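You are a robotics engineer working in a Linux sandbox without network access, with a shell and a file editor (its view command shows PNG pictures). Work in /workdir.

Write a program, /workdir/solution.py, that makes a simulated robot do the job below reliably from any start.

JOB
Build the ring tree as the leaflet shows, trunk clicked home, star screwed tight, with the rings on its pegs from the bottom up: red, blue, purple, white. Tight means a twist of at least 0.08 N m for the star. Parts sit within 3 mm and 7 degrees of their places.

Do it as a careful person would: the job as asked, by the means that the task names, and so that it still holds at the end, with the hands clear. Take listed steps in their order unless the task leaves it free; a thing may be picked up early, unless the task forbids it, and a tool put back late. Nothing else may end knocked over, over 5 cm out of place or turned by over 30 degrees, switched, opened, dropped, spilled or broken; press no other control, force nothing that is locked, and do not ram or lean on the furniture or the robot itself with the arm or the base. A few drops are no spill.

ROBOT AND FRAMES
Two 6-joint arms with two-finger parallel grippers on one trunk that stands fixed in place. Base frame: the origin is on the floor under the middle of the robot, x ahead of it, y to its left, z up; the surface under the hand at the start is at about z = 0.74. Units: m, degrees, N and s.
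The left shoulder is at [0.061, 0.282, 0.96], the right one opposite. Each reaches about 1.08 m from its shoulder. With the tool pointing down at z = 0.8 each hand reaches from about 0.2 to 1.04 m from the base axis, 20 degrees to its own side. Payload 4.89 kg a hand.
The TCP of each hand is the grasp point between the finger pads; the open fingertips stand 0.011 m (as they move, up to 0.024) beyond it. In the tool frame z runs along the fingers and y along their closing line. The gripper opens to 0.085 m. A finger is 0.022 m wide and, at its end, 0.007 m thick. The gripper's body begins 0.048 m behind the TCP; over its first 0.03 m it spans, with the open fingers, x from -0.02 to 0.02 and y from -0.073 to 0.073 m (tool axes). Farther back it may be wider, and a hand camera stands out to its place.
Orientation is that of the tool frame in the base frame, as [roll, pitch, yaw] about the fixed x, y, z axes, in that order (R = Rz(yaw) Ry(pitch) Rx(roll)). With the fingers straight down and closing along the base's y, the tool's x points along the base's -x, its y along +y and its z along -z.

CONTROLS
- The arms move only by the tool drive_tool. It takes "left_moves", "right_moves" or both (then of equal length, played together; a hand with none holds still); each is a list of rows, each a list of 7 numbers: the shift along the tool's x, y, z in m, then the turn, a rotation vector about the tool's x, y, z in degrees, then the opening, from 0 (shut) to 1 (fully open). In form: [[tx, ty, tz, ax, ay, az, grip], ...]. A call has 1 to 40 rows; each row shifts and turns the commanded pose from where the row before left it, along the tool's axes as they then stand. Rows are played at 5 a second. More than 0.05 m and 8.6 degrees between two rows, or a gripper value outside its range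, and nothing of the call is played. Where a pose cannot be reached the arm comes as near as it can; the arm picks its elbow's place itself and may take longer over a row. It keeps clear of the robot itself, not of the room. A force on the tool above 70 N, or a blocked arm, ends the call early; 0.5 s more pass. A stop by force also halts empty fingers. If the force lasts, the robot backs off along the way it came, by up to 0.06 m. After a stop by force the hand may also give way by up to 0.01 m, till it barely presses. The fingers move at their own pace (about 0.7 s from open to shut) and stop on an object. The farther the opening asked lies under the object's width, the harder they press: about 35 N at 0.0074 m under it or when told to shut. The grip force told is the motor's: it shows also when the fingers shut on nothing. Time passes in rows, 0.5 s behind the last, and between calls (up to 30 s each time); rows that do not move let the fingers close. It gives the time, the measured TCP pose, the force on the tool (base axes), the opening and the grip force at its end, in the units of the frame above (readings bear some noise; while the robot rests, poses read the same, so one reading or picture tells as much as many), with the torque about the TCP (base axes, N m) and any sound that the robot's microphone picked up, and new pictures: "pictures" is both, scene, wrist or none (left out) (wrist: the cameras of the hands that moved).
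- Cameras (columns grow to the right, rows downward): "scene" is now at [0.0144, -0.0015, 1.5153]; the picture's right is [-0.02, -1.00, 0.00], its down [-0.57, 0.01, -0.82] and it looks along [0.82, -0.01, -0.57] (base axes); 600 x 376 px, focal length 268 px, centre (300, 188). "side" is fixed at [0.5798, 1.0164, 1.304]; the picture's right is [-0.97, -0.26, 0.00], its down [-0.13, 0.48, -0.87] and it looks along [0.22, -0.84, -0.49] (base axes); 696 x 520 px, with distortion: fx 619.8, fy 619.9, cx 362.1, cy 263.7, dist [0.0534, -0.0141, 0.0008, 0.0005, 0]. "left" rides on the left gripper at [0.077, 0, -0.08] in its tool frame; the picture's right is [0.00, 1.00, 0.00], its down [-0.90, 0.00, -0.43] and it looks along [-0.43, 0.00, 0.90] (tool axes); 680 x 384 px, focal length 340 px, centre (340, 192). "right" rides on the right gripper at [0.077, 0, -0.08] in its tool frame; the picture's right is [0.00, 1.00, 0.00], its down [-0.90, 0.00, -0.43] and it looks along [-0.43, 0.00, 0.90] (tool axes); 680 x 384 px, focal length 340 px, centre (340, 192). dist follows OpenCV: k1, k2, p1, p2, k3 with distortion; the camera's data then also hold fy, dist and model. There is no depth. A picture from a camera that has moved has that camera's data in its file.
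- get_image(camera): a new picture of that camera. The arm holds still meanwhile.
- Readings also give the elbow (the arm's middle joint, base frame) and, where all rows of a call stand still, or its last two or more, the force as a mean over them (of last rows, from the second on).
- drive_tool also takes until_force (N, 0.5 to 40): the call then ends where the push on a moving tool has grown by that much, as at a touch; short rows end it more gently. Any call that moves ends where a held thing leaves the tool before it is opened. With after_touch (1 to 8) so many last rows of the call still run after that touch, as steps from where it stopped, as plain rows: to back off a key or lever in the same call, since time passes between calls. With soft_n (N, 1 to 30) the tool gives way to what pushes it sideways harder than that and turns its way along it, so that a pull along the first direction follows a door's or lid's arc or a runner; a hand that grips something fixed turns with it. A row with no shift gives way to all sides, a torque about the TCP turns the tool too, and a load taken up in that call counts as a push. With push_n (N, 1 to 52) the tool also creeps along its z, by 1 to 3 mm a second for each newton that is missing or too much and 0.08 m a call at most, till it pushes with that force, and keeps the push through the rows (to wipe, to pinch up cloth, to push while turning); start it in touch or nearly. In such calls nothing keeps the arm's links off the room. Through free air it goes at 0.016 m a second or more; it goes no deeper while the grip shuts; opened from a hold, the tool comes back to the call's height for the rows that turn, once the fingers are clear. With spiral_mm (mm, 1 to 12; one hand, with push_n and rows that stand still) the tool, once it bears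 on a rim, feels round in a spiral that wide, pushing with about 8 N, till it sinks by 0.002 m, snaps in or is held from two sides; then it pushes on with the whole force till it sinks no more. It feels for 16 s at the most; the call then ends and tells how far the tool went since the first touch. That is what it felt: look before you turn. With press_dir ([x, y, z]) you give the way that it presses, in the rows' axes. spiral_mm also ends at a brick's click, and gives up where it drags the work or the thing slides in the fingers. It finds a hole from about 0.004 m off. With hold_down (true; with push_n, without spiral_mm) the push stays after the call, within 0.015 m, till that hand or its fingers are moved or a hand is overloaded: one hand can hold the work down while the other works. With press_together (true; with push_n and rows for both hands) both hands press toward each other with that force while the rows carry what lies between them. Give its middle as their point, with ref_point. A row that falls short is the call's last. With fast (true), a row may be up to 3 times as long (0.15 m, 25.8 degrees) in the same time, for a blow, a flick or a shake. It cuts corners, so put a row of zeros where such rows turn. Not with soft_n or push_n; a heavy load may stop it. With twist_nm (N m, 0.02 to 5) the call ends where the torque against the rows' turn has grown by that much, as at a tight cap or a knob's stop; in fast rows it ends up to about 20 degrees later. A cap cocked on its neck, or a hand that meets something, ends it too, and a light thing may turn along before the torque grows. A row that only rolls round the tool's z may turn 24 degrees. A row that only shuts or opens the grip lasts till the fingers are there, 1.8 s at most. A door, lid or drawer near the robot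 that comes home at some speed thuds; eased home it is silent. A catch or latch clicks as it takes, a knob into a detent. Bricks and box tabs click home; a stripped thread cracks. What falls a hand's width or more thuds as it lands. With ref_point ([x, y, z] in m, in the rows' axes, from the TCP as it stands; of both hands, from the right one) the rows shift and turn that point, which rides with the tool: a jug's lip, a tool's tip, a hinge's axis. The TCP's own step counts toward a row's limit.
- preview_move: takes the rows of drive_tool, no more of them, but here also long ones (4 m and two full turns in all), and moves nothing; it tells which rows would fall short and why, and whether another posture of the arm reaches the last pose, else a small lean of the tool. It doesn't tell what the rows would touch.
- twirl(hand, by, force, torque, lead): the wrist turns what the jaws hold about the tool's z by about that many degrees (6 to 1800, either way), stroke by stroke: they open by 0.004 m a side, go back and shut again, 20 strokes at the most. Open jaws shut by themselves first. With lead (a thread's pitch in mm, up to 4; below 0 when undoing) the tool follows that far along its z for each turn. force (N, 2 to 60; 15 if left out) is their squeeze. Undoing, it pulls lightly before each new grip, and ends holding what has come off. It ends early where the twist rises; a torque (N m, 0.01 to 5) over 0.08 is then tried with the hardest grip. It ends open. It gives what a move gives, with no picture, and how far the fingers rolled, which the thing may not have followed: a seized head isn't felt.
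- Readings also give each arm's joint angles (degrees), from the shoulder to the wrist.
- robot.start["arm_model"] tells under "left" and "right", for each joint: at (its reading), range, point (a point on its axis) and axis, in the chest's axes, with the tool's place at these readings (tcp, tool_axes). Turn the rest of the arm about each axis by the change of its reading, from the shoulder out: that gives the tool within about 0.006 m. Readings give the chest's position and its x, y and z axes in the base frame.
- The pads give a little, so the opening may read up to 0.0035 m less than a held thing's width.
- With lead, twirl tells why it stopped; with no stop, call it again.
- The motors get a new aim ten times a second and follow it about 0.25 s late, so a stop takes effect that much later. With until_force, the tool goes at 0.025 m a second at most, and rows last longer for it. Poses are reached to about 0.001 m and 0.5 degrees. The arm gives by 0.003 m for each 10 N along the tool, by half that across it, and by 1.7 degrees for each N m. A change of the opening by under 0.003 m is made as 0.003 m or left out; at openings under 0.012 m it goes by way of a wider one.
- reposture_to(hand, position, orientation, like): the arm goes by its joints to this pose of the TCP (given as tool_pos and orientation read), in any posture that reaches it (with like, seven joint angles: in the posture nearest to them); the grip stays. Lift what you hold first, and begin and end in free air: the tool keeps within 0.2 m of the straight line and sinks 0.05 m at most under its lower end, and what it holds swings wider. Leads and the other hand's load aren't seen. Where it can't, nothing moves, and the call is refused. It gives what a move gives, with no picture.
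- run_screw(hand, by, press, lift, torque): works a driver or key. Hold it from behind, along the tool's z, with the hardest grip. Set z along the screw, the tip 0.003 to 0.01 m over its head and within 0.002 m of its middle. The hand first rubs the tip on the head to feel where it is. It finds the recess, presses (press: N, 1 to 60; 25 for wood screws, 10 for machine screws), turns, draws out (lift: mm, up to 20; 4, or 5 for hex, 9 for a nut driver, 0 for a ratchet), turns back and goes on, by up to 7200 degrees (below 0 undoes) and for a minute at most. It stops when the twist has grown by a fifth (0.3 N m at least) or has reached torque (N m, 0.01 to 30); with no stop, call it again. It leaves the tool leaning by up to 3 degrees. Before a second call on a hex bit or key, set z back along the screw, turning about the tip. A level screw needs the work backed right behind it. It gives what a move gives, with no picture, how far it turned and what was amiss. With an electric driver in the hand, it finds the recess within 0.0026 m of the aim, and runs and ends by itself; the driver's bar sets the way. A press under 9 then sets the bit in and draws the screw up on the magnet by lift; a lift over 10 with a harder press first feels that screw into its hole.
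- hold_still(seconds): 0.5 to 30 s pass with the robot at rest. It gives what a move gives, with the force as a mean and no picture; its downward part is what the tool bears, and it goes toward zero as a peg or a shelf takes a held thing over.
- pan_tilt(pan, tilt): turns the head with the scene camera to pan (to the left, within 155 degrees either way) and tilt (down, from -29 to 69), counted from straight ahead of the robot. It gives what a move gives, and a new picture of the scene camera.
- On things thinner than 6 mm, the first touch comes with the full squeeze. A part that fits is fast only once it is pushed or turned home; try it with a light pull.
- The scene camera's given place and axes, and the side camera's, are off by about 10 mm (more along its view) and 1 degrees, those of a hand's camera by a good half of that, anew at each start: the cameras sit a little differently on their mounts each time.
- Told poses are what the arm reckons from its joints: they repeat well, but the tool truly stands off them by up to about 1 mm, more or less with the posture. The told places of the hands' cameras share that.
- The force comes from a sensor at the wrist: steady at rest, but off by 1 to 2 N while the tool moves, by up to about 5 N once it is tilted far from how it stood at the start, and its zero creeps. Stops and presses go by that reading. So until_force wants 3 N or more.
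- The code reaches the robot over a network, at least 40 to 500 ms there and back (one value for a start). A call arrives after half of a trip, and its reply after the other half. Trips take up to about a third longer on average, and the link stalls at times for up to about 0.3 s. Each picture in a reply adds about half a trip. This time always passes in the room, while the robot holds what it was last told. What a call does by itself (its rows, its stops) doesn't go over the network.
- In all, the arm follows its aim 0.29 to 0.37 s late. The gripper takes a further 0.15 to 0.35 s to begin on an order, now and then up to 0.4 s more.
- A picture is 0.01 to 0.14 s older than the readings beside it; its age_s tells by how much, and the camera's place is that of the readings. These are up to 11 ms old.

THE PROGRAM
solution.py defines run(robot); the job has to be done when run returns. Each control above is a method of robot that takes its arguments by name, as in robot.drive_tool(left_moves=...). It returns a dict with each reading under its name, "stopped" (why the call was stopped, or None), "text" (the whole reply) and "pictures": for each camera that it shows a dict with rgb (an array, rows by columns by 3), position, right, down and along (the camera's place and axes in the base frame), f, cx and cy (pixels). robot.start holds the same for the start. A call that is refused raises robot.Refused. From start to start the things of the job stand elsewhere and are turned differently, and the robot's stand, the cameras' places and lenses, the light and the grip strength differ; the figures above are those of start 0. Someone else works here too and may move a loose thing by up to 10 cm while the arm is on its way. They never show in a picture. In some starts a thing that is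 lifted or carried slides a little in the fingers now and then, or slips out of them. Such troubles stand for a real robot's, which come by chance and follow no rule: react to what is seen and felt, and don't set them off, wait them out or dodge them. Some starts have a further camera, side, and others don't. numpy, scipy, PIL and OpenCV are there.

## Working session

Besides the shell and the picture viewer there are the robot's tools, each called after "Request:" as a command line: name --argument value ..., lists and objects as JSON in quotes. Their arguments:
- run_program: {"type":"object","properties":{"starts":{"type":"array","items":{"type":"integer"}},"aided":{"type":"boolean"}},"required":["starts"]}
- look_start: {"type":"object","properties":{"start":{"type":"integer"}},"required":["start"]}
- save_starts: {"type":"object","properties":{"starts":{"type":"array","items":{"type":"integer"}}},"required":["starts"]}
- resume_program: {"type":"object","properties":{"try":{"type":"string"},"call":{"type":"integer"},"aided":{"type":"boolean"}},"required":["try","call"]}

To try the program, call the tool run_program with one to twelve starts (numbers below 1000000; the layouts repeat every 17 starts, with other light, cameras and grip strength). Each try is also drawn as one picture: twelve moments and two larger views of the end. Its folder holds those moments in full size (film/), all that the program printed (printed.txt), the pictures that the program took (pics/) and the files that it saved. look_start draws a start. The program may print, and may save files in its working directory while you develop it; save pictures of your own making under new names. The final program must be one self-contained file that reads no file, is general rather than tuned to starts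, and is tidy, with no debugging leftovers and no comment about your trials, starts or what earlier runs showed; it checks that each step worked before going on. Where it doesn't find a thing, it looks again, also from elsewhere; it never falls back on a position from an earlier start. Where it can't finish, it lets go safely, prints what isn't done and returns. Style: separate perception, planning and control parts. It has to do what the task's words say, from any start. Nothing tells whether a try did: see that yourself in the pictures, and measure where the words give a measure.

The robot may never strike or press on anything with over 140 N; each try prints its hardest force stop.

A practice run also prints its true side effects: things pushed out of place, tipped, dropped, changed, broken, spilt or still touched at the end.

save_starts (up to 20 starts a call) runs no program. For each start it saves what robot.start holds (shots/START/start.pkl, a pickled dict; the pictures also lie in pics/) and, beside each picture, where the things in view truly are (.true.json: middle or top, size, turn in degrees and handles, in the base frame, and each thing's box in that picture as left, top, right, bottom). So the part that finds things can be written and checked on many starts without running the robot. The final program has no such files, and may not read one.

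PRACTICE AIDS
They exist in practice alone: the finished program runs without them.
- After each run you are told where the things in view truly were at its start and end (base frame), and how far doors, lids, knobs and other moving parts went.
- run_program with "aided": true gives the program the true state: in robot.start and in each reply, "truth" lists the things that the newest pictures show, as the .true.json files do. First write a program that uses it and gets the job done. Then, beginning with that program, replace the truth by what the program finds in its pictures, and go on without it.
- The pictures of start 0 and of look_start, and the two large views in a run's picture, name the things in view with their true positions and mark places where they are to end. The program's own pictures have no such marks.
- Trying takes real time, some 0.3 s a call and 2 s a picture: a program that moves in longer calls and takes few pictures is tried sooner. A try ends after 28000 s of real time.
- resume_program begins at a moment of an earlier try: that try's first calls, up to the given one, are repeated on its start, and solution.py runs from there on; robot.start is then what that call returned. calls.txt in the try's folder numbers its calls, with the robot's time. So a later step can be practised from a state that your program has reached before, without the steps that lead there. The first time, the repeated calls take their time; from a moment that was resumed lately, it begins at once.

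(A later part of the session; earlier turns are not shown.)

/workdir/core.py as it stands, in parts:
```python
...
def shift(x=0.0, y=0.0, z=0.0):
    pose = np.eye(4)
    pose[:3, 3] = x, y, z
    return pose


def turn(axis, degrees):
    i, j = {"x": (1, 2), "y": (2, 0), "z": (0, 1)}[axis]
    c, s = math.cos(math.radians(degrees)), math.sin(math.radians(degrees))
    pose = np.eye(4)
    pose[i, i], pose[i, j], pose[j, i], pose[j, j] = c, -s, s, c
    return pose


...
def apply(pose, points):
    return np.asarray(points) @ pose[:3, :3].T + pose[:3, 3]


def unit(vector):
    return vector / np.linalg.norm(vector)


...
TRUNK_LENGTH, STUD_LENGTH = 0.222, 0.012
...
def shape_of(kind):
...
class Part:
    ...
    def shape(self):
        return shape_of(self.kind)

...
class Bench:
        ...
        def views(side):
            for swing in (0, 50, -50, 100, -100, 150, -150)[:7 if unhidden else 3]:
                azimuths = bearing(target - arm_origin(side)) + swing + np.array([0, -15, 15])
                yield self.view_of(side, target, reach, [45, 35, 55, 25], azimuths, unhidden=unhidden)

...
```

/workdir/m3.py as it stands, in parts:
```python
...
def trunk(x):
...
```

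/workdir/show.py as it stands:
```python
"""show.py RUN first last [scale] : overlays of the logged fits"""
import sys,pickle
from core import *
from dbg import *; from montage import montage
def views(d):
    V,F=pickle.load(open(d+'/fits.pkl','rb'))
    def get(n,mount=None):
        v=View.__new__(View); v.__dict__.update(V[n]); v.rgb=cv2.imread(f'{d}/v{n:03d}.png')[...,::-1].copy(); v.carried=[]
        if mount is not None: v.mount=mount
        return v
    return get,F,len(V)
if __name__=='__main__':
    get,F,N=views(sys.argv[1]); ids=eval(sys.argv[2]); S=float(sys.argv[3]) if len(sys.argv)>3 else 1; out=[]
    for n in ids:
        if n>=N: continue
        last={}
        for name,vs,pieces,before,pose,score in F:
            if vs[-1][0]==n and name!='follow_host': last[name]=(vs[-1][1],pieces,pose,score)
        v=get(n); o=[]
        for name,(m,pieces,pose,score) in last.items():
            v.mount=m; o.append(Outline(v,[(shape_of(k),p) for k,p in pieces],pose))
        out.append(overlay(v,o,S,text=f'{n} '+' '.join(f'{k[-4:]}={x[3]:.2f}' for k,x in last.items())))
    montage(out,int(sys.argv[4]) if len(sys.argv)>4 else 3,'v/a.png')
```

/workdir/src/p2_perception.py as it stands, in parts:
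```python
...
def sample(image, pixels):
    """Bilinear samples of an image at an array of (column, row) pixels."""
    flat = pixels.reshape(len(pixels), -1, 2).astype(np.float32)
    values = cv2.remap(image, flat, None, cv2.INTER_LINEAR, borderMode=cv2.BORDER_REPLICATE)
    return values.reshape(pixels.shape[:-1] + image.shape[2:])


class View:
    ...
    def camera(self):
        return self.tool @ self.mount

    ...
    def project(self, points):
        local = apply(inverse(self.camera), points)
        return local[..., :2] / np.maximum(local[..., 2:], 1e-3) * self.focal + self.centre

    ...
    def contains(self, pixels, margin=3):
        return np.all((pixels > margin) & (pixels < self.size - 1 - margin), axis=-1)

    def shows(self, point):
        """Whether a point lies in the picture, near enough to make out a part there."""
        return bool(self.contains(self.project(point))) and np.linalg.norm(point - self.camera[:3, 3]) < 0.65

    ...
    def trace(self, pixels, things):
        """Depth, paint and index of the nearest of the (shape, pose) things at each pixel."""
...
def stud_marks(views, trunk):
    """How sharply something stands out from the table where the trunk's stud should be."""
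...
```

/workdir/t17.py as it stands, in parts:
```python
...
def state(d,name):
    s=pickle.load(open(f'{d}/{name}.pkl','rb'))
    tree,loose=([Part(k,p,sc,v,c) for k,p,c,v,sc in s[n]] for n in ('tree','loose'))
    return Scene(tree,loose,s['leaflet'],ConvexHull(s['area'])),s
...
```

View /workdir/v/a.png

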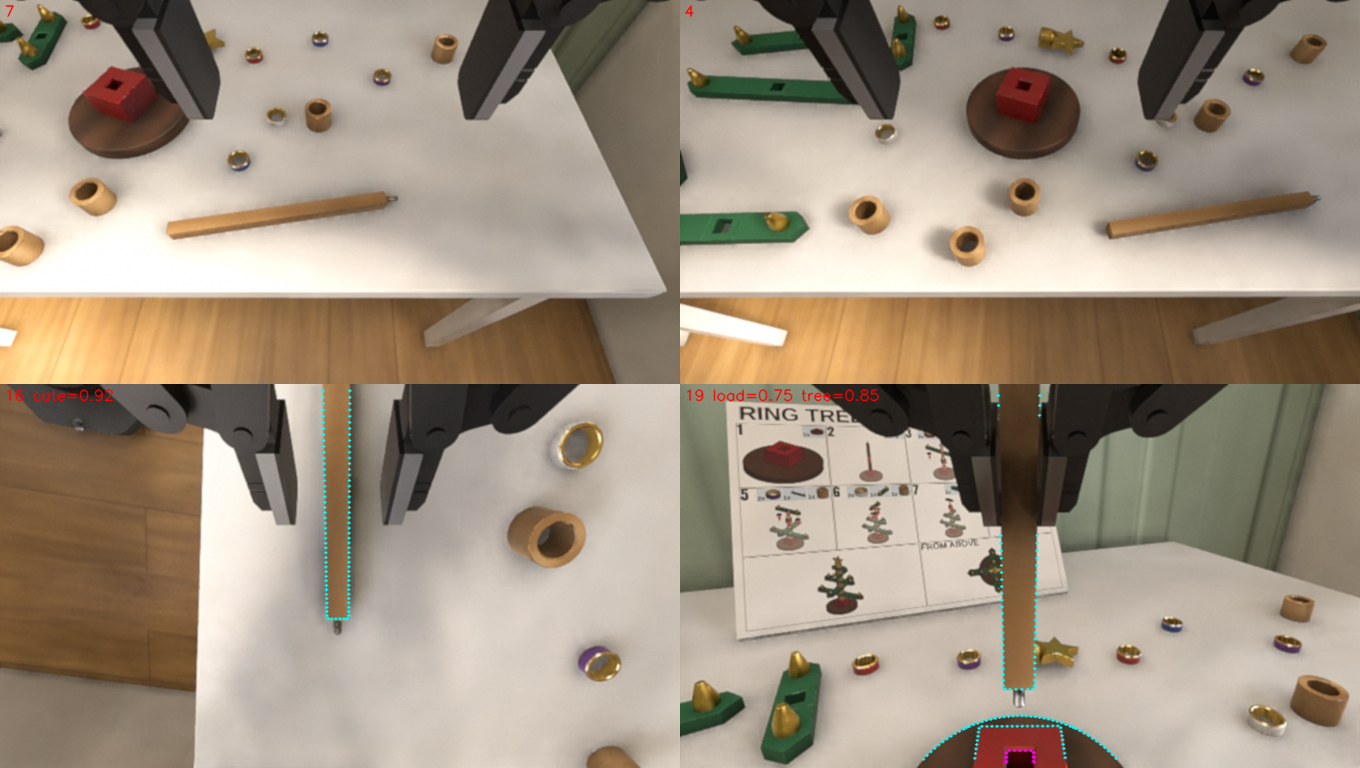

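```bash
cd /workdir && cat > t33.py <<'E'
"""stud margins"""
from t17 import *
import glob
FLIP=shift(z=TRUNK_LENGTH)@turn('x',180)
def cases():
    for d in sorted(glob.glob('runs/02[789]_*')+glob.glob('runs/03[1-9]_*')):
        try: get,F,N=views(d)
        except Exception: continue
        P,s=state(d,sorted(glob.glob(d+'/s[0-9]*.pkl'))[0].split('/')[-1][:-4])
        tr=next(p for p in P.loose if p.kind=='trunk')
        L=open(d+'/log.txt').read().split('\n')
        ids=eval([l for l in L if 'FOUND' in l][1].split(' v ')[1].split(']')[0]+']')
        side={int(l.split(' v')[1].split()[0]):l.split('look ')[1][0] for l in L if ' look ' in l}
        V=[get(n,s['mounts']['left' if side[n]=='l' else 'right']) for n in ids]
        close=[(get(f[1][0][0],f[1][0][1]),f[4]) for f in F if f[0]=='locate' and f[2][0][0]=='trunk'][:1]
        w=FLIP if d.endswith('031_start96') else np.eye(4)
        yield d,V,tr.pose@w,[(v,p@w) for v,p in close],P
if __name__=='__main__':
    for d,V,pose,close,P in cases():
        f=lambda V,p:' '.join('%.2f'%m for v in V for m in [stud_marks([v],p)] if m!=0.08)
        print(d[5:],'stud %.2f foot %.2f'%(stud_marks(V,pose),stud_marks(V,pose@FLIP)),'|',f(V,pose),'|',f(V,pose@FLIP),'| close',[(f([v],p),f([v],p@FLIP)) for v,p in close])
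E
python3 t33.py
```

```text
027_start34 stud 0.25 foot 0.03 | 0.25 | 0.03 | close [('', '')]
027_start36 stud 0.28 foot 0.04 | 0.28 | 0.04 | close [('', '')]
027_start38 stud 0.22 foot 0.03 | 0.22 | 0.03 | close [('', '')]
027_start41 stud 0.19 foot 0.02 | 0.20 0.18 | 0.02 | close [('', '0.03')]
027_start43 stud 0.18 foot 0.02 | 0.18 | 0.02 | close [('', '')]
027_start46 stud 0.26 foot 0.05 | 0.26 | 0.05 | close [('', '')]
027_start48 stud 0.31 foot 0.03 | 0.31 | 0.03 | close [('', '0.02')]
027_start49 stud 0.28 foot 0.03 | 0.28 | 0.03 | close [('', '0.02')]
028_start52 stud 0.24 foot 0.03 | 0.24 | 0.03 | close [('', '')]
028_start53 stud 0.13 foot 0.02 | 0.13 | 0.02 | close [('', '')]
028_start54 stud 0.29 foot 0.02 | 0.29 | 0.02 | close [('', '')]
028_start56 stud 0.36 foot 0.13 | 0.36 | 0.13 | close [('', '')]
028_start57 stud 0.25 foot 0.02 | 0.25 | 0.02 | close [('', '')]
028_start59 stud 0.26 foot 0.03 | 0.26 | 0.03 | close [('', '')]
028_start61 stud 0.19 foot 0.03 | 0.19 | 0.03 | close [('', '')]
028_start62 stud 0.31 foot 0.04 | 0.31 | 0.04 | close [('', '')]
028_start64 stud 0.16 foot 0.02 | 0.16 | 0.02 | close [('', '')]
028_start67 stud 0.33 foot 0.03 | 0.33 | 0.03 | close [('', '0.09')]
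029_start68 stud 0.21 foot 0.02 | 0.21 | 0.02 | close [('', '')]
029_start72 stud 0.30 foot 0.05 | 0.30 | 0.05 | close [('', '')]
029_start74 stud 0.20 foot 0.02 | 0.20 | 0.02 | close [('', '')]
029_start75 stud 0.23 foot 0.02 | 0.23 0.24 | 0.02 | close [('', '0.02')]
029_start76 stud 0.22 foot 0.02 | 0.22 | 0.02 | close [('', '')]
029_start77 stud 0.21 foot 0.03 | 0.21 | 0.03 | close [('', '')]
029_start80 stud 0.18 foot 0.03 | 0.18 | 0.03 | close [('', '')]
029_start82 stud 0.18 foot 0.08 | 0.18 |  | close [('', '0.02')]
029_start83 stud 0.44 foot 0.05 | 0.44 | 0.05 | close [('', '0.05')]
029_start84 stud 0.30 foot 0.01 | 0.30 | 0.01 | close [('', '0.02')]
031_start100 stud 0.20 foot 0.03 | 0.20 | 0.03 | close [('', '0.01')]
031_start101 stud 0.27 foot 0.01 | 0.27 | 0.01 | close [('', '0.02')]
031_start86 stud 0.19 foot 0.03 | 0.19 | 0.03 | close [('', '')]
031_start87 stud 0.18 foot 0.03 | 0.18 | 0.03 | close [('', '')]
031_start88 stud 0.39 foot 0.03 | 0.39 | 0.03 | close [('', '')]
031_start90 stud 0.21 foot 0.03 | 0.21 | 0.03 | close [('', '')]
031_start92 stud 0.25 foot 0.02 | 0.14 0.36 | 0.02 | close [('', '0.02')]
031_start94 stud 0.21 foot 0.01 | 0.21 | 0.01 | close [('', '')]
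031_start95 stud 0.28 foot 0.02 | 0.28 | 0.02 | close [('', '')]
031_start96 stud 0.12 foot 0.13 | 0.12 | 0.13 | close [('', '')]
031_start97 stud 0.14 foot 0.02 | 0.14 | 0.02 | close [('', '')]
031_start98 stud 0.30 foot 0.01 | 0.30 | 0.01 | close [('', '')]
```

```bash
cd /workdir && cat > t34.py <<'E'
from t33 import *
def stud_mark(view, trunk, others=()):
    axis = apply(trunk, [(0, 0, TRUNK_LENGTH + along) for along in np.linspace(0.003, 0.01, 8)])
    across = unit(np.cross(trunk[:3, 2], axis[0] - view.camera[:3, 3]))
    pixels = view.project(axis[:, None] + np.linspace(-0.008, 0.008, 17)[:, None] * across)
    if not (view.shows(axis[0]) and view.contains(pixels).all()):
        return None
    _, paints, index = view.trace(pixels.reshape(-1, 2), [(shape_of("trunk"), trunk @ shift(z=0.0015)), *view.riders, *others])
    free = ((paints != "wood") & (index <= 0)).reshape(pixels.shape[:2]).all(axis=1)
    if free.sum() < 3:
        return None
    light = np.ascontiguousarray(sample(view.tint, pixels[free])[..., 2])
    window = np.ones((1, 9))
    bars = np.maximum(cv2.morphologyEx(light, cv2.MORPH_BLACKHAT, window), cv2.morphologyEx(light, cv2.MORPH_TOPHAT, window))
    return float(np.median(bars[:, 5:-5].max(axis=1)))
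if __name__=='__main__':
    for d,V,pose,close,P in cases():
        f=lambda V,p:' '.join('%.2f'%m for v in V for m in [stud_mark(v,p)] if m is not None)
        print(d[5:],'|',f(V,pose),'|',f(V,pose@FLIP),'| close',[(f([v],p),f([v],p@FLIP)) for v,p in close])
E
python3 t34.py
```

```text
027_start34 | 0.28 0.23 | 0.02 0.05 0.03 0.01 | close [('', '0.02')]
027_start36 | 0.34 0.24 | 0.07 0.04 0.02 | close [('', '0.01')]
027_start38 | 0.37 0.22 | 0.08 0.02 0.01 | close [('', '0.01')]
027_start41 | 0.22 0.21 | 0.04 0.01 0.00 | close [('', '0.01')]
027_start43 | 0.29 0.31 | 0.19 0.01 0.00 | close [('', '0.01')]
027_start46 | 0.20 0.40 | 0.04 0.04 0.02 | close [('', '0.02')]
027_start48 | 0.38 | 0.03 0.02 | close [('', '0.01')]
027_start49 | 0.34 0.28 | 0.04 0.03 0.02 | close [('', '0.00')]
028_start52 | 0.24 0.21 | 0.02 0.02 | close [('', '0.01')]
028_start53 | 0.31 0.12 | 0.05 0.03 0.01 | close [('', '0.00')]
028_start54 | 0.51 0.30 | 0.07 0.02 0.02 | close [('', '0.00')]
028_start56 | 0.39 0.33 | 0.01 0.06 0.00 | close [('', '0.00')]
028_start57 | 0.28 0.36 | 0.04 0.05 0.01 0.00 | close [('', '0.00')]
028_start59 | 0.52 0.30 | 0.03 0.04 0.02 | close [('', '0.01')]
028_start61 | 0.27 | 0.08 0.05 0.01 | close [('', '0.01')]
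028_start62 | 0.40 | 0.02 0.02 0.01 | close [('', '0.02')]
028_start64 | 0.22 0.19 | 0.07 0.02 0.00 | close [('0.36', '')]
028_start67 | 0.29 0.34 | 0.05 0.03 | close [('', '0.00')]
029_start68 | 0.16 0.28 | 0.03 0.04 0.00 0.00 | close [('', '0.01')]
029_start72 | 0.26 0.47 | 0.07 0.03 0.00 | close [('', '0.00')]
029_start74 | 0.22 0.15 | 0.01 0.03 0.01 0.01 | close [('', '0.01')]
029_start75 | 0.29 0.20 | 0.02 0.02 0.01 | close [('', '0.01')]
029_start76 | 0.33 0.27 | 0.02 0.03 0.00 | close [('', '0.01')]
029_start77 | 0.39 0.31 | 0.06 0.03 0.01 | close [('', '0.01')]
029_start80 | 0.40 0.18 | 0.05 0.04 0.01 | close [('', '0.01')]
029_start82 | 0.19 | 0.03 0.01 | close [('', '0.02')]
029_start83 | 0.28 0.50 | 0.05 0.01 0.02 | close [('', '0.00')]
029_start84 | 0.35 0.23 | 0.04 0.00 | close [('', '0.02')]
031_start100 | 0.19 0.33 | 0.04 0.01 0.01 | close [('', '0.00')]
031_start101 | 0.31 0.28 | 0.05 0.02 | close [('', '0.00')]
031_start86 | 0.23 0.22 | 0.01 0.03 | close [('', '0.00')]
031_start87 | 0.39 0.26 | 0.08 0.03 0.01 | close [('', '0.01')]
031_start88 | 0.36 0.43 | 0.06 0.02 0.03 | close [('', '0.01')]
031_start90 | 0.59 0.24 | 0.03 0.03 0.01 | close [('', '0.01')]
031_start92 | 0.31 0.52 0.34 0.34 | 0.03 0.02 0.03 | close [('', '0.02')]
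031_start94 | 0.28 0.32 | 0.04 0.01 0.02 | close [('', '0.01')]
031_start95 | 0.39 | 0.08 0.02 0.01 | close [('', '0.00')]
031_start96 | 0.12 | 0.04 0.05 0.03 | close [('0.39', '')]
031_start97 | 0.20 0.14 | 0.04 0.02 0.01 | close [('', '0.01')]
031_start98 | 0.26 0.38 | 0.06 0.01 0.00 | close [('', '')]
```

```bash
cd /workdir && for r in 029_start68 029_start75 031_start86 031_start88; do grep -A4 "snap" runs/$r/log.txt | cut -c1-200 | head -5; echo; done; for r in 87 97 100 98; do echo == $r; grep -B9 -A1 "TROUBLE" runs/031_start$r/log.txt | cut -c1-190; done
```

```text
 232.6    play l 10 {'push_n': 30} stop: None off [-0.6  0.  -1.2] z 0.2760 F [-3.2  1.9 29.7] Tz 0.020 j6 -2 w 0.0 {'heard': 'snap'}
 234.2 PICK bead [0.656 0.147] left tilt 40 cam low at [-0.008  0.     0.031] cost 0.7 to trunk call 72
 240.8    look l v25 call 74 d(mm)=[ 0.   0.3 -0.5] r=[ 0.3 -0.1  0.1] re [0.7 0.6 0.6] w 0.0504
 240.8    locate bead v [25] sc 0.80 sn 0.65 n 97 d(mm)=[ 0.7 -1.3 -1.2] r=[-0. -0.  0.]
 245.4    play l 11 {'until_force': 6.0} stop: None off [ 0.2 -0.5  0.1] z 0.0305 F [1.6 0.4 1.7] Tz -0.070 j6 -6 w 0.0504 

 299.6    play r 10 {'push_n': 30} stop: None off [ 0.5 -0.4 -1.2] z 0.2776 F [ 0.6 -0.4 28.9] Tz -0.030 j6 -1 w 0.0 {'heard': 'snap'}
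 301.4 PICK bead [0.786 0.051] left tilt 40 cam low at [-0.008  0.     0.031] cost 0.7 to trunk call 89
 316.8    look l v30 call 92 d(mm)=[-0.2 -1.4 -0. ] r=[-0.   0.1 -0.1] re [ 0.9 -0.8  0.8] w 0.0499
 316.8    locate bead v [30] sc 0.73 sn 0.54 n 97 d(mm)=[-1.8 -0.5 -0.6] r=[-0. -0. -0.]
 321.9    play l 11 {'until_force': 6.0} stop: None off [ 0.4 -0.2 -0.2] z 0.0306 F [ 1.6 -0.4  0.5] Tz -0.070 j6 -43 w 0.0499 

 183.4    play l 10 {'push_n': 20} stop: None off [-0.1 -0.3 -1.4] z 0.2766 F [-2.8  0.4 19.4] Tz 0.030 j6 1 w 0.0 {'heard': 'snap'}
 184.9 PICK bead [0.905 0.23 ] left tilt 40 cam low at [-0.008  0.     0.031] cost 0.7 to trunk call 63
 191.9    look l v24 call 65 d(mm)=[-0.5 -1.  -0.7] r=[-0.1  0.4  0.1] re [-0.1  0.7  0.7] w 0.0496
 191.9    locate bead v [24] sc 0.88 sn 0.71 n 98 d(mm)=[ 1.3 -0.8 -0.8] r=[-0. -0. -0.]
 196.4    play l 11 {'until_force': 6.0} stop: None off [-0.  -0.4  0.7] z 0.0318 F [-1.4  0.4 -2.3] Tz 0.130 j6 -41 w 0.0496 

 158.4    play l 10 {'push_n': 20} stop: None off [ 0.4  1.1 -1.5] z 0.2758 F [ 0.1 -0.2 19.7] Tz 0.020 j6 6 w 0.0 {'heard': 'snap'}
 159.9 PICK bead [0.795 0.046] left tilt 40 cam low at [-0.008  0.     0.031] cost 0.7 to trunk call 54
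 166.1    look l v21 call 56 d(mm)=[-0.8  0.   0.5] r=[ 0.2  0.3 -0. ] re [-0.4 -0.8  0.4] w 0.0504
 166.1    locate bead v [21] sc 0.83 sn 0.60 n 97 d(mm)=[-0.3  0.6  0.6] r=[-0. -0.  0.]
 170.7    play l 11 {'until_force': 6.0} stop: None off [ 1.1 -0.3  0.4] z 0.0314 F [ 1.5 -0.3 -0.3] Tz 0.020 j6 3 w 0.0504 

== 87
 309.7    play l 2 {} stop: None off [ 0.2  0.2 -0.8] z 0.0802 F [ 0.3  0.6 -0.4] Tz -0.070 j6 7 w 0.0496 
 312.2    look l v33 call 98 d(mm)=[-0.3  0.1 -1. ] r=[-0.1  0.  -0. ] re [ 0.  -0.5  0.9] w 0.0496
 312.2    presence bead v33 0.82 
 312.2    follow_tree base v [33] sc 0.70 sn 0.58 n 208 d(mm)=[-0.1 -0.2  0. ] r=[ 0. -0. -0.]
 312.2 PICK longest bough [0.701 0.491] left tilt 28 cam low at [-0.031  0.     0.028] cost 1.1 to trunk call 98
 319.3    look l v34 call 100 d(mm)=[0.3 0.4 0.3] r=[0.1 0.1 0.1] re [-0.1 -0.3  0.5] w 0.0496
 319.3    locate longest bough v [34] sc 0.55 sn 0.65 n 192 d(mm)=[-0.4 -2.3  0.7] r=[-0.   0.   0.1]
 324.0    play l 11 {'until_force': 6.0} stop: row 9 (left hand): TOUCH off [-0.  -0.1  6.8] z 0.0351 F [-0.4 -1.4  2.2] Tz -0.060 j6 84 w 0.0467 
 325.6    play l 5 {'until_force': 6.0} stop: row 3 (left hand): TOUCH off [ 0.1 -0.2  6.7] z 0.0350 F [-1.4 -0.7  0.5] Tz -0.080 j6 84 w 0.0467 
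 325.6 TROUBLE something is in the way to the longest bough
 327.8 SURVEY call 103 doubted ['longest bough']
--
 954.6    look l v107 call 337 d(mm)=[-0.7 -0.  -0.4] r=[-0.1  0.   0. ] re [-0.1 -0.4  0.7] w 0.0411
 954.6    presence ring v107 0.59 [0.  0.  1.7 1.1]
 954.6    follow_tree base v [107] sc 0.63 sn 0.42 n 147 d(mm)=[ 0.1 -0.1 -0. ] r=[-0.  -0.  -0.1]
 954.6 PICK bead [ 0.959 -0.035] right tilt 47 cam low at [-0.008  0.     0.03 ] cost 0.8 to trunk call 337
 968.3    look r v108 call 340 d(mm)=[0.  0.6 1.1] r=[-0.  -0.2 -0.1] re [-1.1  0.6 -0.4] w 0.0503
 968.3    locate bead v [108] sc 0.79 sn 0.63 n 97 d(mm)=[-0.4 -0.1  0.7] r=[ 0. -0. -0.]
 973.5    play r 11 {'until_force': 6.0} stop: None off [0.7 0.5 0.6] z 0.0310 F [ 0.6 -2.2  1. ] Tz 0.360 j6 -6 w 0.05 
 973.5    look r v109 call 342 d(mm)=[0.6 0.6 0.6] r=[-0.  -0.2 -0.1] re [-1.   0.4 -0.3] w 0.05
 973.5    presence bead v109 0.00 
 973.5 TROUBLE the bead isn't between the fingers
 976.8 SURVEY call 343 doubted ['bead']
--
1031.4    stray bead sc 0.87 sn 0.68 share 1.00
1031.4 HUNT ['bead'] at [ 0.957 -0.034  0.757] v [118, 119, 120] ('bead', array([ 0.958, -0.035,  0.753]), 'lean 0') None
1031.4 SURVEYED missing {}
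1031.4 PICK bead [ 0.958 -0.035] right tilt 47 cam low at [-0.008  0.     0.03 ] cost 0.9 to trunk call 367
1042.7    look r v121 call 369 d(mm)=[-0.3 -0.1  0.2] r=[-0.1  0.  -0.3] re [-1.   0.6  0. ] w 0.0503
1042.7    locate bead v [121] sc 0.78 sn 0.61 n 97 d(mm)=[0.2 0.3 0.1] r=[ 0. -0. -0.]
1048.0    play r 11 {'until_force': 6.0} stop: None off [ 0.5  0.3 -0. ] z 0.0302 F [-0.7 -1.   1.7] Tz 0.200 j6 0 w 0.0503 
1048.0    look r v122 call 371 d(mm)=[0.3 0.5 0.1] r=[-0.1  0.1  0.2] re [-0.8  0.5 -0.1] w 0.0503
1048.0    presence bead v122 0.00 
1048.0 TROUBLE the bead isn't between the fingers
1051.3 SURVEY call 372 doubted ['bead']
== 97
 112.3    follow_load base v [15] sc 0.77 sn 0.57 n 195 d(mm)=[0. 0. 0.] r=[ 0. -0. -0.]
 115.9    play l 12 {'until_force': 6.0} stop: None off [0.  0.  0.6] z 0.0459 F [  0.   -0.2 -11. ] Tz 0.040 j6 39 w 0.0481 
 117.4    play l 2 {} stop: None off [-0.7 -0.4  0.8] z 0.0461 F [ 0.4  0.2 -0.6] Tz 0.010 j6 39 w 0.0656 
 119.5 PICK trunk [ 0.614 -0.156] right tilt 45 cam low at [-0.02 -0.    0.1 ] cost 0.6 to base call 40
 139.1    look r v16 call 43 d(mm)=[0.5 0.1 0.9] r=[ 0.1 -0.2  0.2] re [-1.  -1.  -0.6] w 0.0316
 139.1    locate trunk v [16] sc 0.81 sn 1.03 n 96 d(mm)=[ 0.   0.8 -0.1] r=[0. 0. 0.]
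 143.5    play r 11 {'until_force': 6.0} stop: None off [-0.  -1.  -0.3] z 0.0269 F [1.1 0.  0.4] Tz 0.080 j6 86 w 0.0316 
 143.5    look r v17 call 45 d(mm)=[ 0.2 -0.9 -0.1] r=[ 0.1 -0.1 -0.3] re [-1.2 -1.1 -0.8] w 0.0316
 143.5    presence trunk v17 0.00 
 143.5 TROUBLE the trunk isn't between the fingers
 145.8 SURVEY call 46 doubted ['trunk']
== 100
 473.0    look l v57 call 189 d(mm)=[-0.6  0.1 -0.6] r=[ 0.  -0.2 -0. ] re [ 0.2 -0.4  0.7] w 0.0417
 473.0    presence ring v57 0.64 [0.  1.7 0.  1.6]
 473.0    follow_tree base v [57] sc 0.72 sn 0.53 n 149 d(mm)=[-0.  -0.1 -0.1] r=[ 0. -0. -0.]
 473.0 PICK blue ring [ 0.798 -0.259] right tilt 0 cam low at [-0.     0.     0.026] cost 1.3 to [ 0.706 -0.12 ] call 189
 485.4    look r v58 call 192 d(mm)=[ 0.2  1.6 -1.4] r=[0.2 0.1 0.1] re [-1.  -0.  -0.3] w 0.0413
 485.4    locate ring v [58] sc 0.71 sn 0.41 n 127 d(mm)=[-0.1 -0.  -0.1] r=[ 0. -0. -0.]
 489.6    play r 11 {'until_force': 6.0} stop: None off [0.5 0.4 0.1] z 0.0264 F [0.3 0.4 1.1] Tz 0.020 j6 2 w 0.0413 
 489.6    look r v59 call 194 d(mm)=[0.  0.4 0.4] r=[0.2 0.1 0.1] re [-0.5 -0.  -0.6] w 0.0413
 489.6    presence ring v59 0.00 [0. 0. 0. 0.]
 489.6 TROUBLE the blue ring isn't between the fingers
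 491.8 SURVEY call 195 doubted ['blue ring']
== 98
 812.0    follow_bough medium bough v [90, 92] sc 0.87 sn 0.34 n 156 d(mm)=[-0.  -0.1 -0.1] r=[ 0.  0. -0.]
 819.9    play l 29 {'until_force': 6.0, 'soft_n': 2} stop: None off [ 0.7 -0.3 -0.4] z 0.1884 F [ 0.6 -0.3  0.6] Tz 0.000 j6 -59 w 0.0232 
 821.9    play l 2 {} stop: None off [-0.1  0.  -0.1] z 0.1883 F [0.7 0.  0.1] Tz 0.000 j6 -59 w 0.0412 
 824.2    look l v93 call 302 d(mm)=[-0.   0.2  0.1] r=[ 0.1 -0.5 -0. ] re [-0.1 -0.6  0.3] w 0.0412
 824.2    presence ring v93 0.58 [0.  0.  3.4 0.2]
 824.2    follow_tree base v [93] sc 0.67 sn 0.41 n 140 d(mm)=[-0.  -0.2 -0. ] r=[ 0. -0. -0.]
 824.2 PICK bead [ 0.693 -0.063] left tilt 40 cam low at [-0.008  0.     0.031] cost 0.7 to trunk call 302
 831.0    look l v94 call 304 d(mm)=[ 0.  -0.  -0.2] r=[ 0.  0. -0.] re [-0.1 -0.6  0.5] w 0.0504
 831.0    locate bead v [94] sc 0.00 sn 0.00 n 0 d(mm)=[ 0.   0.  -0.6] r=[0. 0. 0.]
 831.0 TROUBLE the bead isn't where it was
 831.0 SURVEY call 304 doubted ['bead']
```

```bash
cd /workdir && python3 - <<'E'
import cv2, numpy as np
def im(r,n):
    a=cv2.imread(f'runs/031_start{r}/v{n:03d}.png')[::-1,::-1].copy(); cv2.putText(a,f'{r} v{n}',(5,20),0,0.7,(0,0,255),2); return a
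cv2.imwrite('v/a.png',np.vstack([np.hstack([im(87,108),im(87,109)]),np.hstack([im(97,16),im(97,17)]),np.hstack([im(100,58),im(100,59)])]))
E
```

```text
(no output)
```

View /workdir/v/a.png

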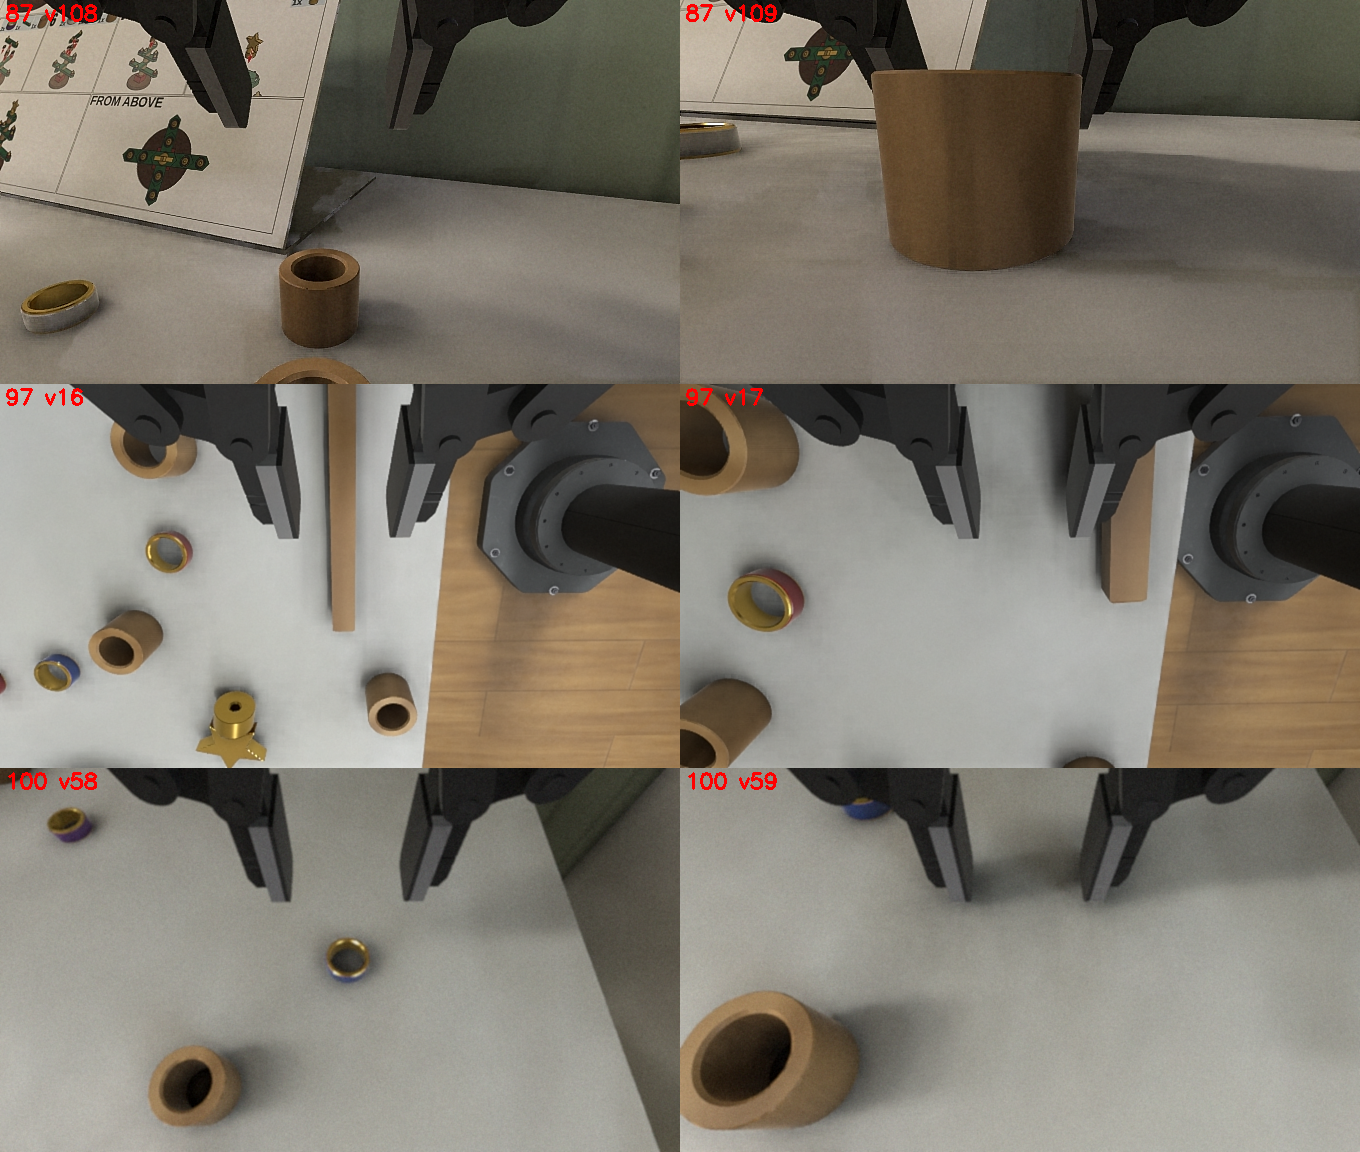

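```bash
cd /workdir && grep -A40 "something is in the way to the longest" runs/031_start87/log.txt | grep -v " look " | cut -c1-190 | head -8; echo; grep -B14 -A12 "follow_tree.* 2.8  *2.4" runs/031_start98/log.txt | cut -c1-190; echo;  grep -B12 -A3 "follow_tree.*-3.9  *0\. " runs/031_start97/log.txt | cut -c1-190; echo;  grep -B12 -A3 "follow_tree.*-1.9 -3.3" runs/031_start90/log.txt | cut -c1-190
```

```text
 325.6 TROUBLE something is in the way to the longest bough
 327.8 SURVEY call 103 doubted ['longest bough']
 360.2    follow_tree base v [38, 37] sc 0.72 sn 0.62 n 244 d(mm)=[ 0.5  0.2 -0.1] r=[0. 0. 0.]
 380.2    stray longest bough sc 0.77 sn 0.68 share 1.00
 380.2 HUNT ['longest bough'] at [0.666 0.392 0.774] v [43, 44, 45] ('longest bough', array([0.684, 0.398, 0.756]), 'lean 0') None
 392.9 SURVEYED missing {}
 392.9 PICK longest bough [0.684 0.398] left tilt 28 cam low at [-0.031  0.     0.028] cost 1.3 to trunk call 130
 404.3    locate longest bough v [47] sc 0.55 sn 0.66 n 191 d(mm)=[-0.2 -2.2  0.6] r=[-0.   0.   0.1]


 530.6    look r v65 call 203 d(mm)=[-0.1  0.4 -1.7] r=[-0.4 -0.  -0. ] re [-1.1 -0.8 -0.3] w 0.05
 530.6    presence bead v65 0.91 
 530.6    follow_tree base v [65] sc 0.73 sn 0.52 n 208 d(mm)=[ 0.2 -0.   0.4] r=[0. 0. 0.]
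 530.6 PICK long bough [0.879 0.409] left tilt 28 cam low at [-0.031  0.     0.028] cost 1.1 to trunk call 203
 543.5    look l v66 call 206 d(mm)=[-0.3 -0.6 -0.2] r=[ 0.1  0.  -0.1] re [ 0.6 -0.9  0.7] w 0.0481
 543.5    locate long bough v [66] sc 0.92 sn 0.82 n 206 d(mm)=[ 0.  -0.4 -0.1] r=[ 0.  -0.   0.1]
 547.9    play l 11 {'until_force': 6.0} stop: None off [-0.2 -0.1 -0.1] z 0.0276 F [-0.4  0.5 -0.7] Tz 0.090 j6 -101 w 0.0481 
 547.9    look l v67 call 208 d(mm)=[-0.1 -0.1 -0.3] r=[ 0.1  0.1 -0.2] re [ 0.6 -0.9  0.8] w 0.0481
 547.9    presence long bough v67 0.89 
 549.8    play l 2 {} stop: None off [0.  0.  0.2] z 0.0277 F [ 0.   0.6 -0.1] Tz 0.070 j6 -100 w 0.03 
 558.0    look l v68 call 212 d(mm)=[-0.4 -0.1  0.1] r=[ 0.1 -0.   0. ] re [ 1.  -0.8  0.7] w 0.03
 558.0    follow_load long bough v [68] sc 0.80 sn 0.59 n 213 d(mm)=[-0.1 -0.  -0.2] r=[-0.   0.  -0.1]
 558.0    follow_tree base v [68] sc 0.64 sn 0.51 n 194 d(mm)=[-3.9  0.  -0.6] r=[ 0.   0.  -0.3]
 560.9    look l v69 call 214 d(mm)=[ 0.5  0.2 -0.1] r=[-0.3 -0.   0. ] re [ 0.9 -0.6  0.2] w 0.03
 560.9    follow_load long bough v [69] sc 0.81 sn 0.65 n 213 d(mm)=[-0.  -0.  -0.1] r=[-0.   0.  -0.1]
 560.9    follow_tree base v [68, 69] sc 0.67 sn 0.51 n 191 d(mm)=[ 0.3  0.2 -0.1] r=[0.  0.  0.1]

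 429.3    look r v50 call 158 d(mm)=[0.2 0.6 0.1] r=[0.1 0.1 0.1] re [ 0.6 -1.5 -0.4] w 0.0496
 429.3    presence bead v50 0.84 
 429.3    follow_tree base v [50] sc 0.67 sn 0.48 n 213 d(mm)=[0.6 0.4 0.5] r=[ 0.  0. -0.]
 429.3 PICK long bough [0.943 0.408] left tilt 15 cam low at [-0.044  0.     0.028] cost 2.2 to trunk call 158
 442.7    look l v51 call 161 d(mm)=[0.6 0.1 0.2] r=[-0.2  0.  -0. ] re [1.1 0.3 0.6] w 0.0479
 442.7    locate long bough v [51] sc 0.84 sn 0.65 n 260 d(mm)=[ 1.3 -0.7 -1.1] r=[-0.  -0.   0.2]
 447.3    play l 11 {'until_force': 6.0} stop: None off [-0.3  0.1 -0.1] z 0.0271 F [-0.7 -1.2  1.2] Tz -0.020 j6 78 w 0.0479 
 447.3    look l v52 call 163 d(mm)=[-0.  -0.  -0.1] r=[0.1 0.1 0.2] re [0.9 0.4 0.5] w 0.0479
 447.3    presence long bough v52 0.86 
 449.3    play l 2 {} stop: None off [0. 0. 0.] z 0.0272 F [-0.9 -1.2  1.3] Tz -0.020 j6 78 w 0.0299 
 456.4    look l v53 call 167 d(mm)=[-0.2  0.3 -0.4] r=[0.  0.1 0.1] re [1.1 0.2 0.9] w 0.0299
 456.4    follow_load long bough v [53] sc 0.81 sn 0.51 n 184 d(mm)=[-0.  -0.  -0.1] r=[-0.   0.  -0.1]
 456.4    follow_tree base v [53] sc 0.77 sn 0.59 n 194 d(mm)=[-1.9 -3.3 -1. ] r=[-0.   0.   0.3]
 459.1    look l v54 call 169 d(mm)=[0.1 0.3 0.8] r=[-0.1  0.  -0.1] re [1.5 0.3 0.5] w 0.0299
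 459.1    follow_load long bough v [54] sc 0.83 sn 0.55 n 185 d(mm)=[-0. -0. -0.] r=[-0.   0.  -0.1]
 459.1    follow_tree base v [53, 54] sc 0.76 sn 0.58 n 194 d(mm)=[ 0.1  0.  -0. ] r=[-0.  0. -0.]
```

```bash
cd /workdir && tail -48 runs/031_start98/log.txt | cut -c1-200
```

```text
1380.5    play l 2 {} stop: None off [-0.2  0.6 -0.8] z 0.3008 F [-0.6 -0.5  0.3] Tz 0.010 j6 90 w 0.0099 
1388.7    play l 36 {'push_n': 4, 'twist_nm': 0.1} stop: None off [-0.6  0.5 -1.3] z 0.3003 F [0.5 0.3 3.5] Tz 0.030 j6 -90 w 0.0099 
1391.0    play l 2 {} stop: None off [ 0.3 -0.1 -2.5] z 0.2978 F [ 0.3 -0.2  0.8] Tz 0.020 j6 -90 w 0.0696 
1397.5    play l 2 {} stop: None off [-0.3 -0.5 -0.4] z 0.3012 F [-0.6 -0.2  0. ] Tz 0.030 j6 90 w 0.0099 
1405.8    play l 37 {'push_n': 4, 'twist_nm': 0.1} stop: None off [ 0.1  1.4 -0.8] z 0.3008 F [-1.9  2.8  4. ] Tz 0.030 j6 -90 w 0.0099 
1408.1    play l 2 {} stop: None off [ 0.   0.  -0.1] z 0.3007 F [-0.2 -0.2  0.5] Tz 0.020 j6 -90 w 0.07 
1414.8    play l 2 {} stop: None off [ 0.1  0.  -0.1] z 0.2992 F [ 0.5 -0.5  0.4] Tz 0.030 j6 90 w 0.0099 
1422.9    play l 36 {'push_n': 4, 'twist_nm': 0.1} stop: None off [-0.3  0.3 -0.4] z 0.2989 F [-0.7  2.4  3. ] Tz 0.020 j6 -90 w 0.0099 
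1425.0    play l 2 {} stop: None off [ 0.  -1.1 -1.3] z 0.2976 F [ 0.2 -0.4  0.4] Tz 0.010 j6 -90 w 0.0704 
1431.4    play l 2 {} stop: None off [ 0.   0.5 -0.1] z 0.3015 F [-0.2 -0.4  0.4] Tz 0.030 j6 90 w 0.0099 
1439.6    play l 36 {'push_n': 4, 'twist_nm': 0.1} stop: None off [ 0.1  1.2 -0.7] z 0.3009 F [-1.   2.4  2.9] Tz 0.020 j6 -90 w 0.0099 
1441.7    play l 2 {} stop: None off [ 0.2 -0.9 -1.4] z 0.2995 F [ 0.4 -0.6  0.4] Tz 0.000 j6 -90 w 0.0704 
1448.4    play l 2 {} stop: None off [-0.3  0.1  0.2] z 0.3018 F [ 0.5 -0.5  1. ] Tz 0.000 j6 90 w 0.0099 
1456.8    play l 37 {'push_n': 4, 'twist_nm': 0.1} stop: None off [-0.1  1.2 -0.3] z 0.3013 F [-0.8  2.7  5.2] Tz 0.020 j6 -90 w 0.0099 
1459.5    play l 2 {} stop: None off [-0.1  0.2 -0.2] z 0.3011 F [-0.4 -0.7  0.6] Tz 0.010 j6 -90 w 0.0696 
1466.1    play l 2 {} stop: None off [-0.3  0.4 -0.3] z 0.3000 F [ 0.  -0.4  0.3] Tz 0.000 j6 90 w 0.0099 
1474.2    play l 36 {'push_n': 4, 'twist_nm': 0.1} stop: None off [ 0.2  1.8 -0.5] z 0.2998 F [-0.6  1.3  4.7] Tz 0.010 j6 -91 w 0.0099 
1476.8    play l 2 {} stop: None off [ 0.   0.1 -0.1] z 0.2997 F [ 0.2 -0.6  0.5] Tz 0.000 j6 -91 w 0.07 
1483.2    play l 2 {} stop: None off [ 0.  -1.  -1.7] z 0.2999 F [ 0.2 -0.2  0.4] Tz 0.020 j6 90 w 0.0099 
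1487.4    play l 36 {'push_n': 4, 'twist_nm': 0.1} stop: row 16 (left hand): the torque grew by the amount asked off [-0.4  1.3 -2.1] z 0.2995 F [-1.   1.9  0.6] Tz -0.100 j6 14 w 0.0099 
1488.7    play l 2 {} stop: None off [ 0.1 -0.   0. ] z 0.2995 F [-1.6  2.4  0.4] Tz 0.140 j6 13 w 0.0099 
1490.1    play l 2 {} stop: None off [ 0. -0.  0.] z 0.2995 F [-1.9  1.8  0.5] Tz 0.150 j6 12 w 0.0099 
1491.4    play l 2 {} stop: None off [ 0.1 -0.   0. ] z 0.2995 F [-1.6  2.6  0.9] Tz 0.160 j6 10 w 0.0099 
1492.7    play l 2 {} stop: None off [ 0.2 -0.   0. ] z 0.2995 F [-1.3  2.3  0.4] Tz 0.160 j6 9 w 0.0099 
1494.0    play l 2 {} stop: None off [ 0.1 -0.   0. ] z 0.2995 F [-1.4  2.5  0.5] Tz 0.170 j6 7 w 0.0099 
1495.3    play l 2 {} stop: None off [-0.1  0.2  0. ] z 0.2995 F [0.6 2.1 1. ] Tz 0.170 j6 6 w 0.0099 
1496.6    play l 2 {} stop: None off [0.1 0.2 0. ] z 0.2995 F [-1.1  2.1  1. ] Tz 0.170 j6 4 w 0.0099 
1498.0    play l 2 {} stop: None off [-0.1  0.4  0. ] z 0.2995 F [-0.4  2.4  0.9] Tz 0.180 j6 3 w 0.0099 
1499.3    play l 2 {} stop: None off [0.1 0.3 0. ] z 0.2995 F [-0.7  2.2  0.6] Tz 0.300 j6 1 w 0.0099 
1501.4    play l 2 {} stop: None off [ 0.1 -0.9  0.2] z 0.2997 F [ 0.1 -0.2  0.6] Tz 0.010 j6 1 w 0.0696 
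1505.9    look l v148 call 566 d(mm)=[-0.3 -1.5  0.3] r=[ 0.  -0.2 -0.1] re [-0.2 -0.3  0.6] w 0.0853
1508.4    look l v149 call 568 d(mm)=[ 0.3  0.  -0.2] r=[-0.1  0.1  0.3] re [-0.3 -0.8  0.2] w 0.0853
1512.9    look l v150 call 570 d(mm)=[0.3 0.  1. ] r=[ 0.2 -0.2 -0.2] re [ 0.  -0.5  0.2] w 0.0853
1512.9    follow_tree base v [148, 149, 150] sc 0.69 sn 0.49 n 167 d(mm)=[2.8 2.4 0.1] r=[ 0.   0.  -3.3]
1512.9    presence ring v148 0.64 [0.3 0.  0.  0. ]
1512.9    presence ring v149 0.60 [1.1 0.  0.  0. ]
1512.9    presence ring v148 0.61 [0.9 0.  0.  0. ]
1512.9    presence ring v148 0.68 [0.  0.9 0.  0.4]
1512.9    presence ring v148 0.00 [0. 0. 0. 0.]
1512.9    presence ring v149 0.66 [0.  2.1 0.  0.4]
1512.9    presence ring v148 0.76 [0.  0.  3.1 0.1]
1512.9    presence ring v148 0.73 [0.  0.1 2.8 0.3]
1512.9    presence ring v148 0.00 [0. 0. 0. 0.]
1512.9    presence ring v149 0.00 [0. 0. 0. 0.]
1512.9    presence ring v150 0.65 [0.  0.  0.  4.7]
1512.9    presence ring v148 0.72 [0.  0.  0.  4.3]
1512.9    presence star v148 0.57 
1518.8 END cpu 155 calls 571
```

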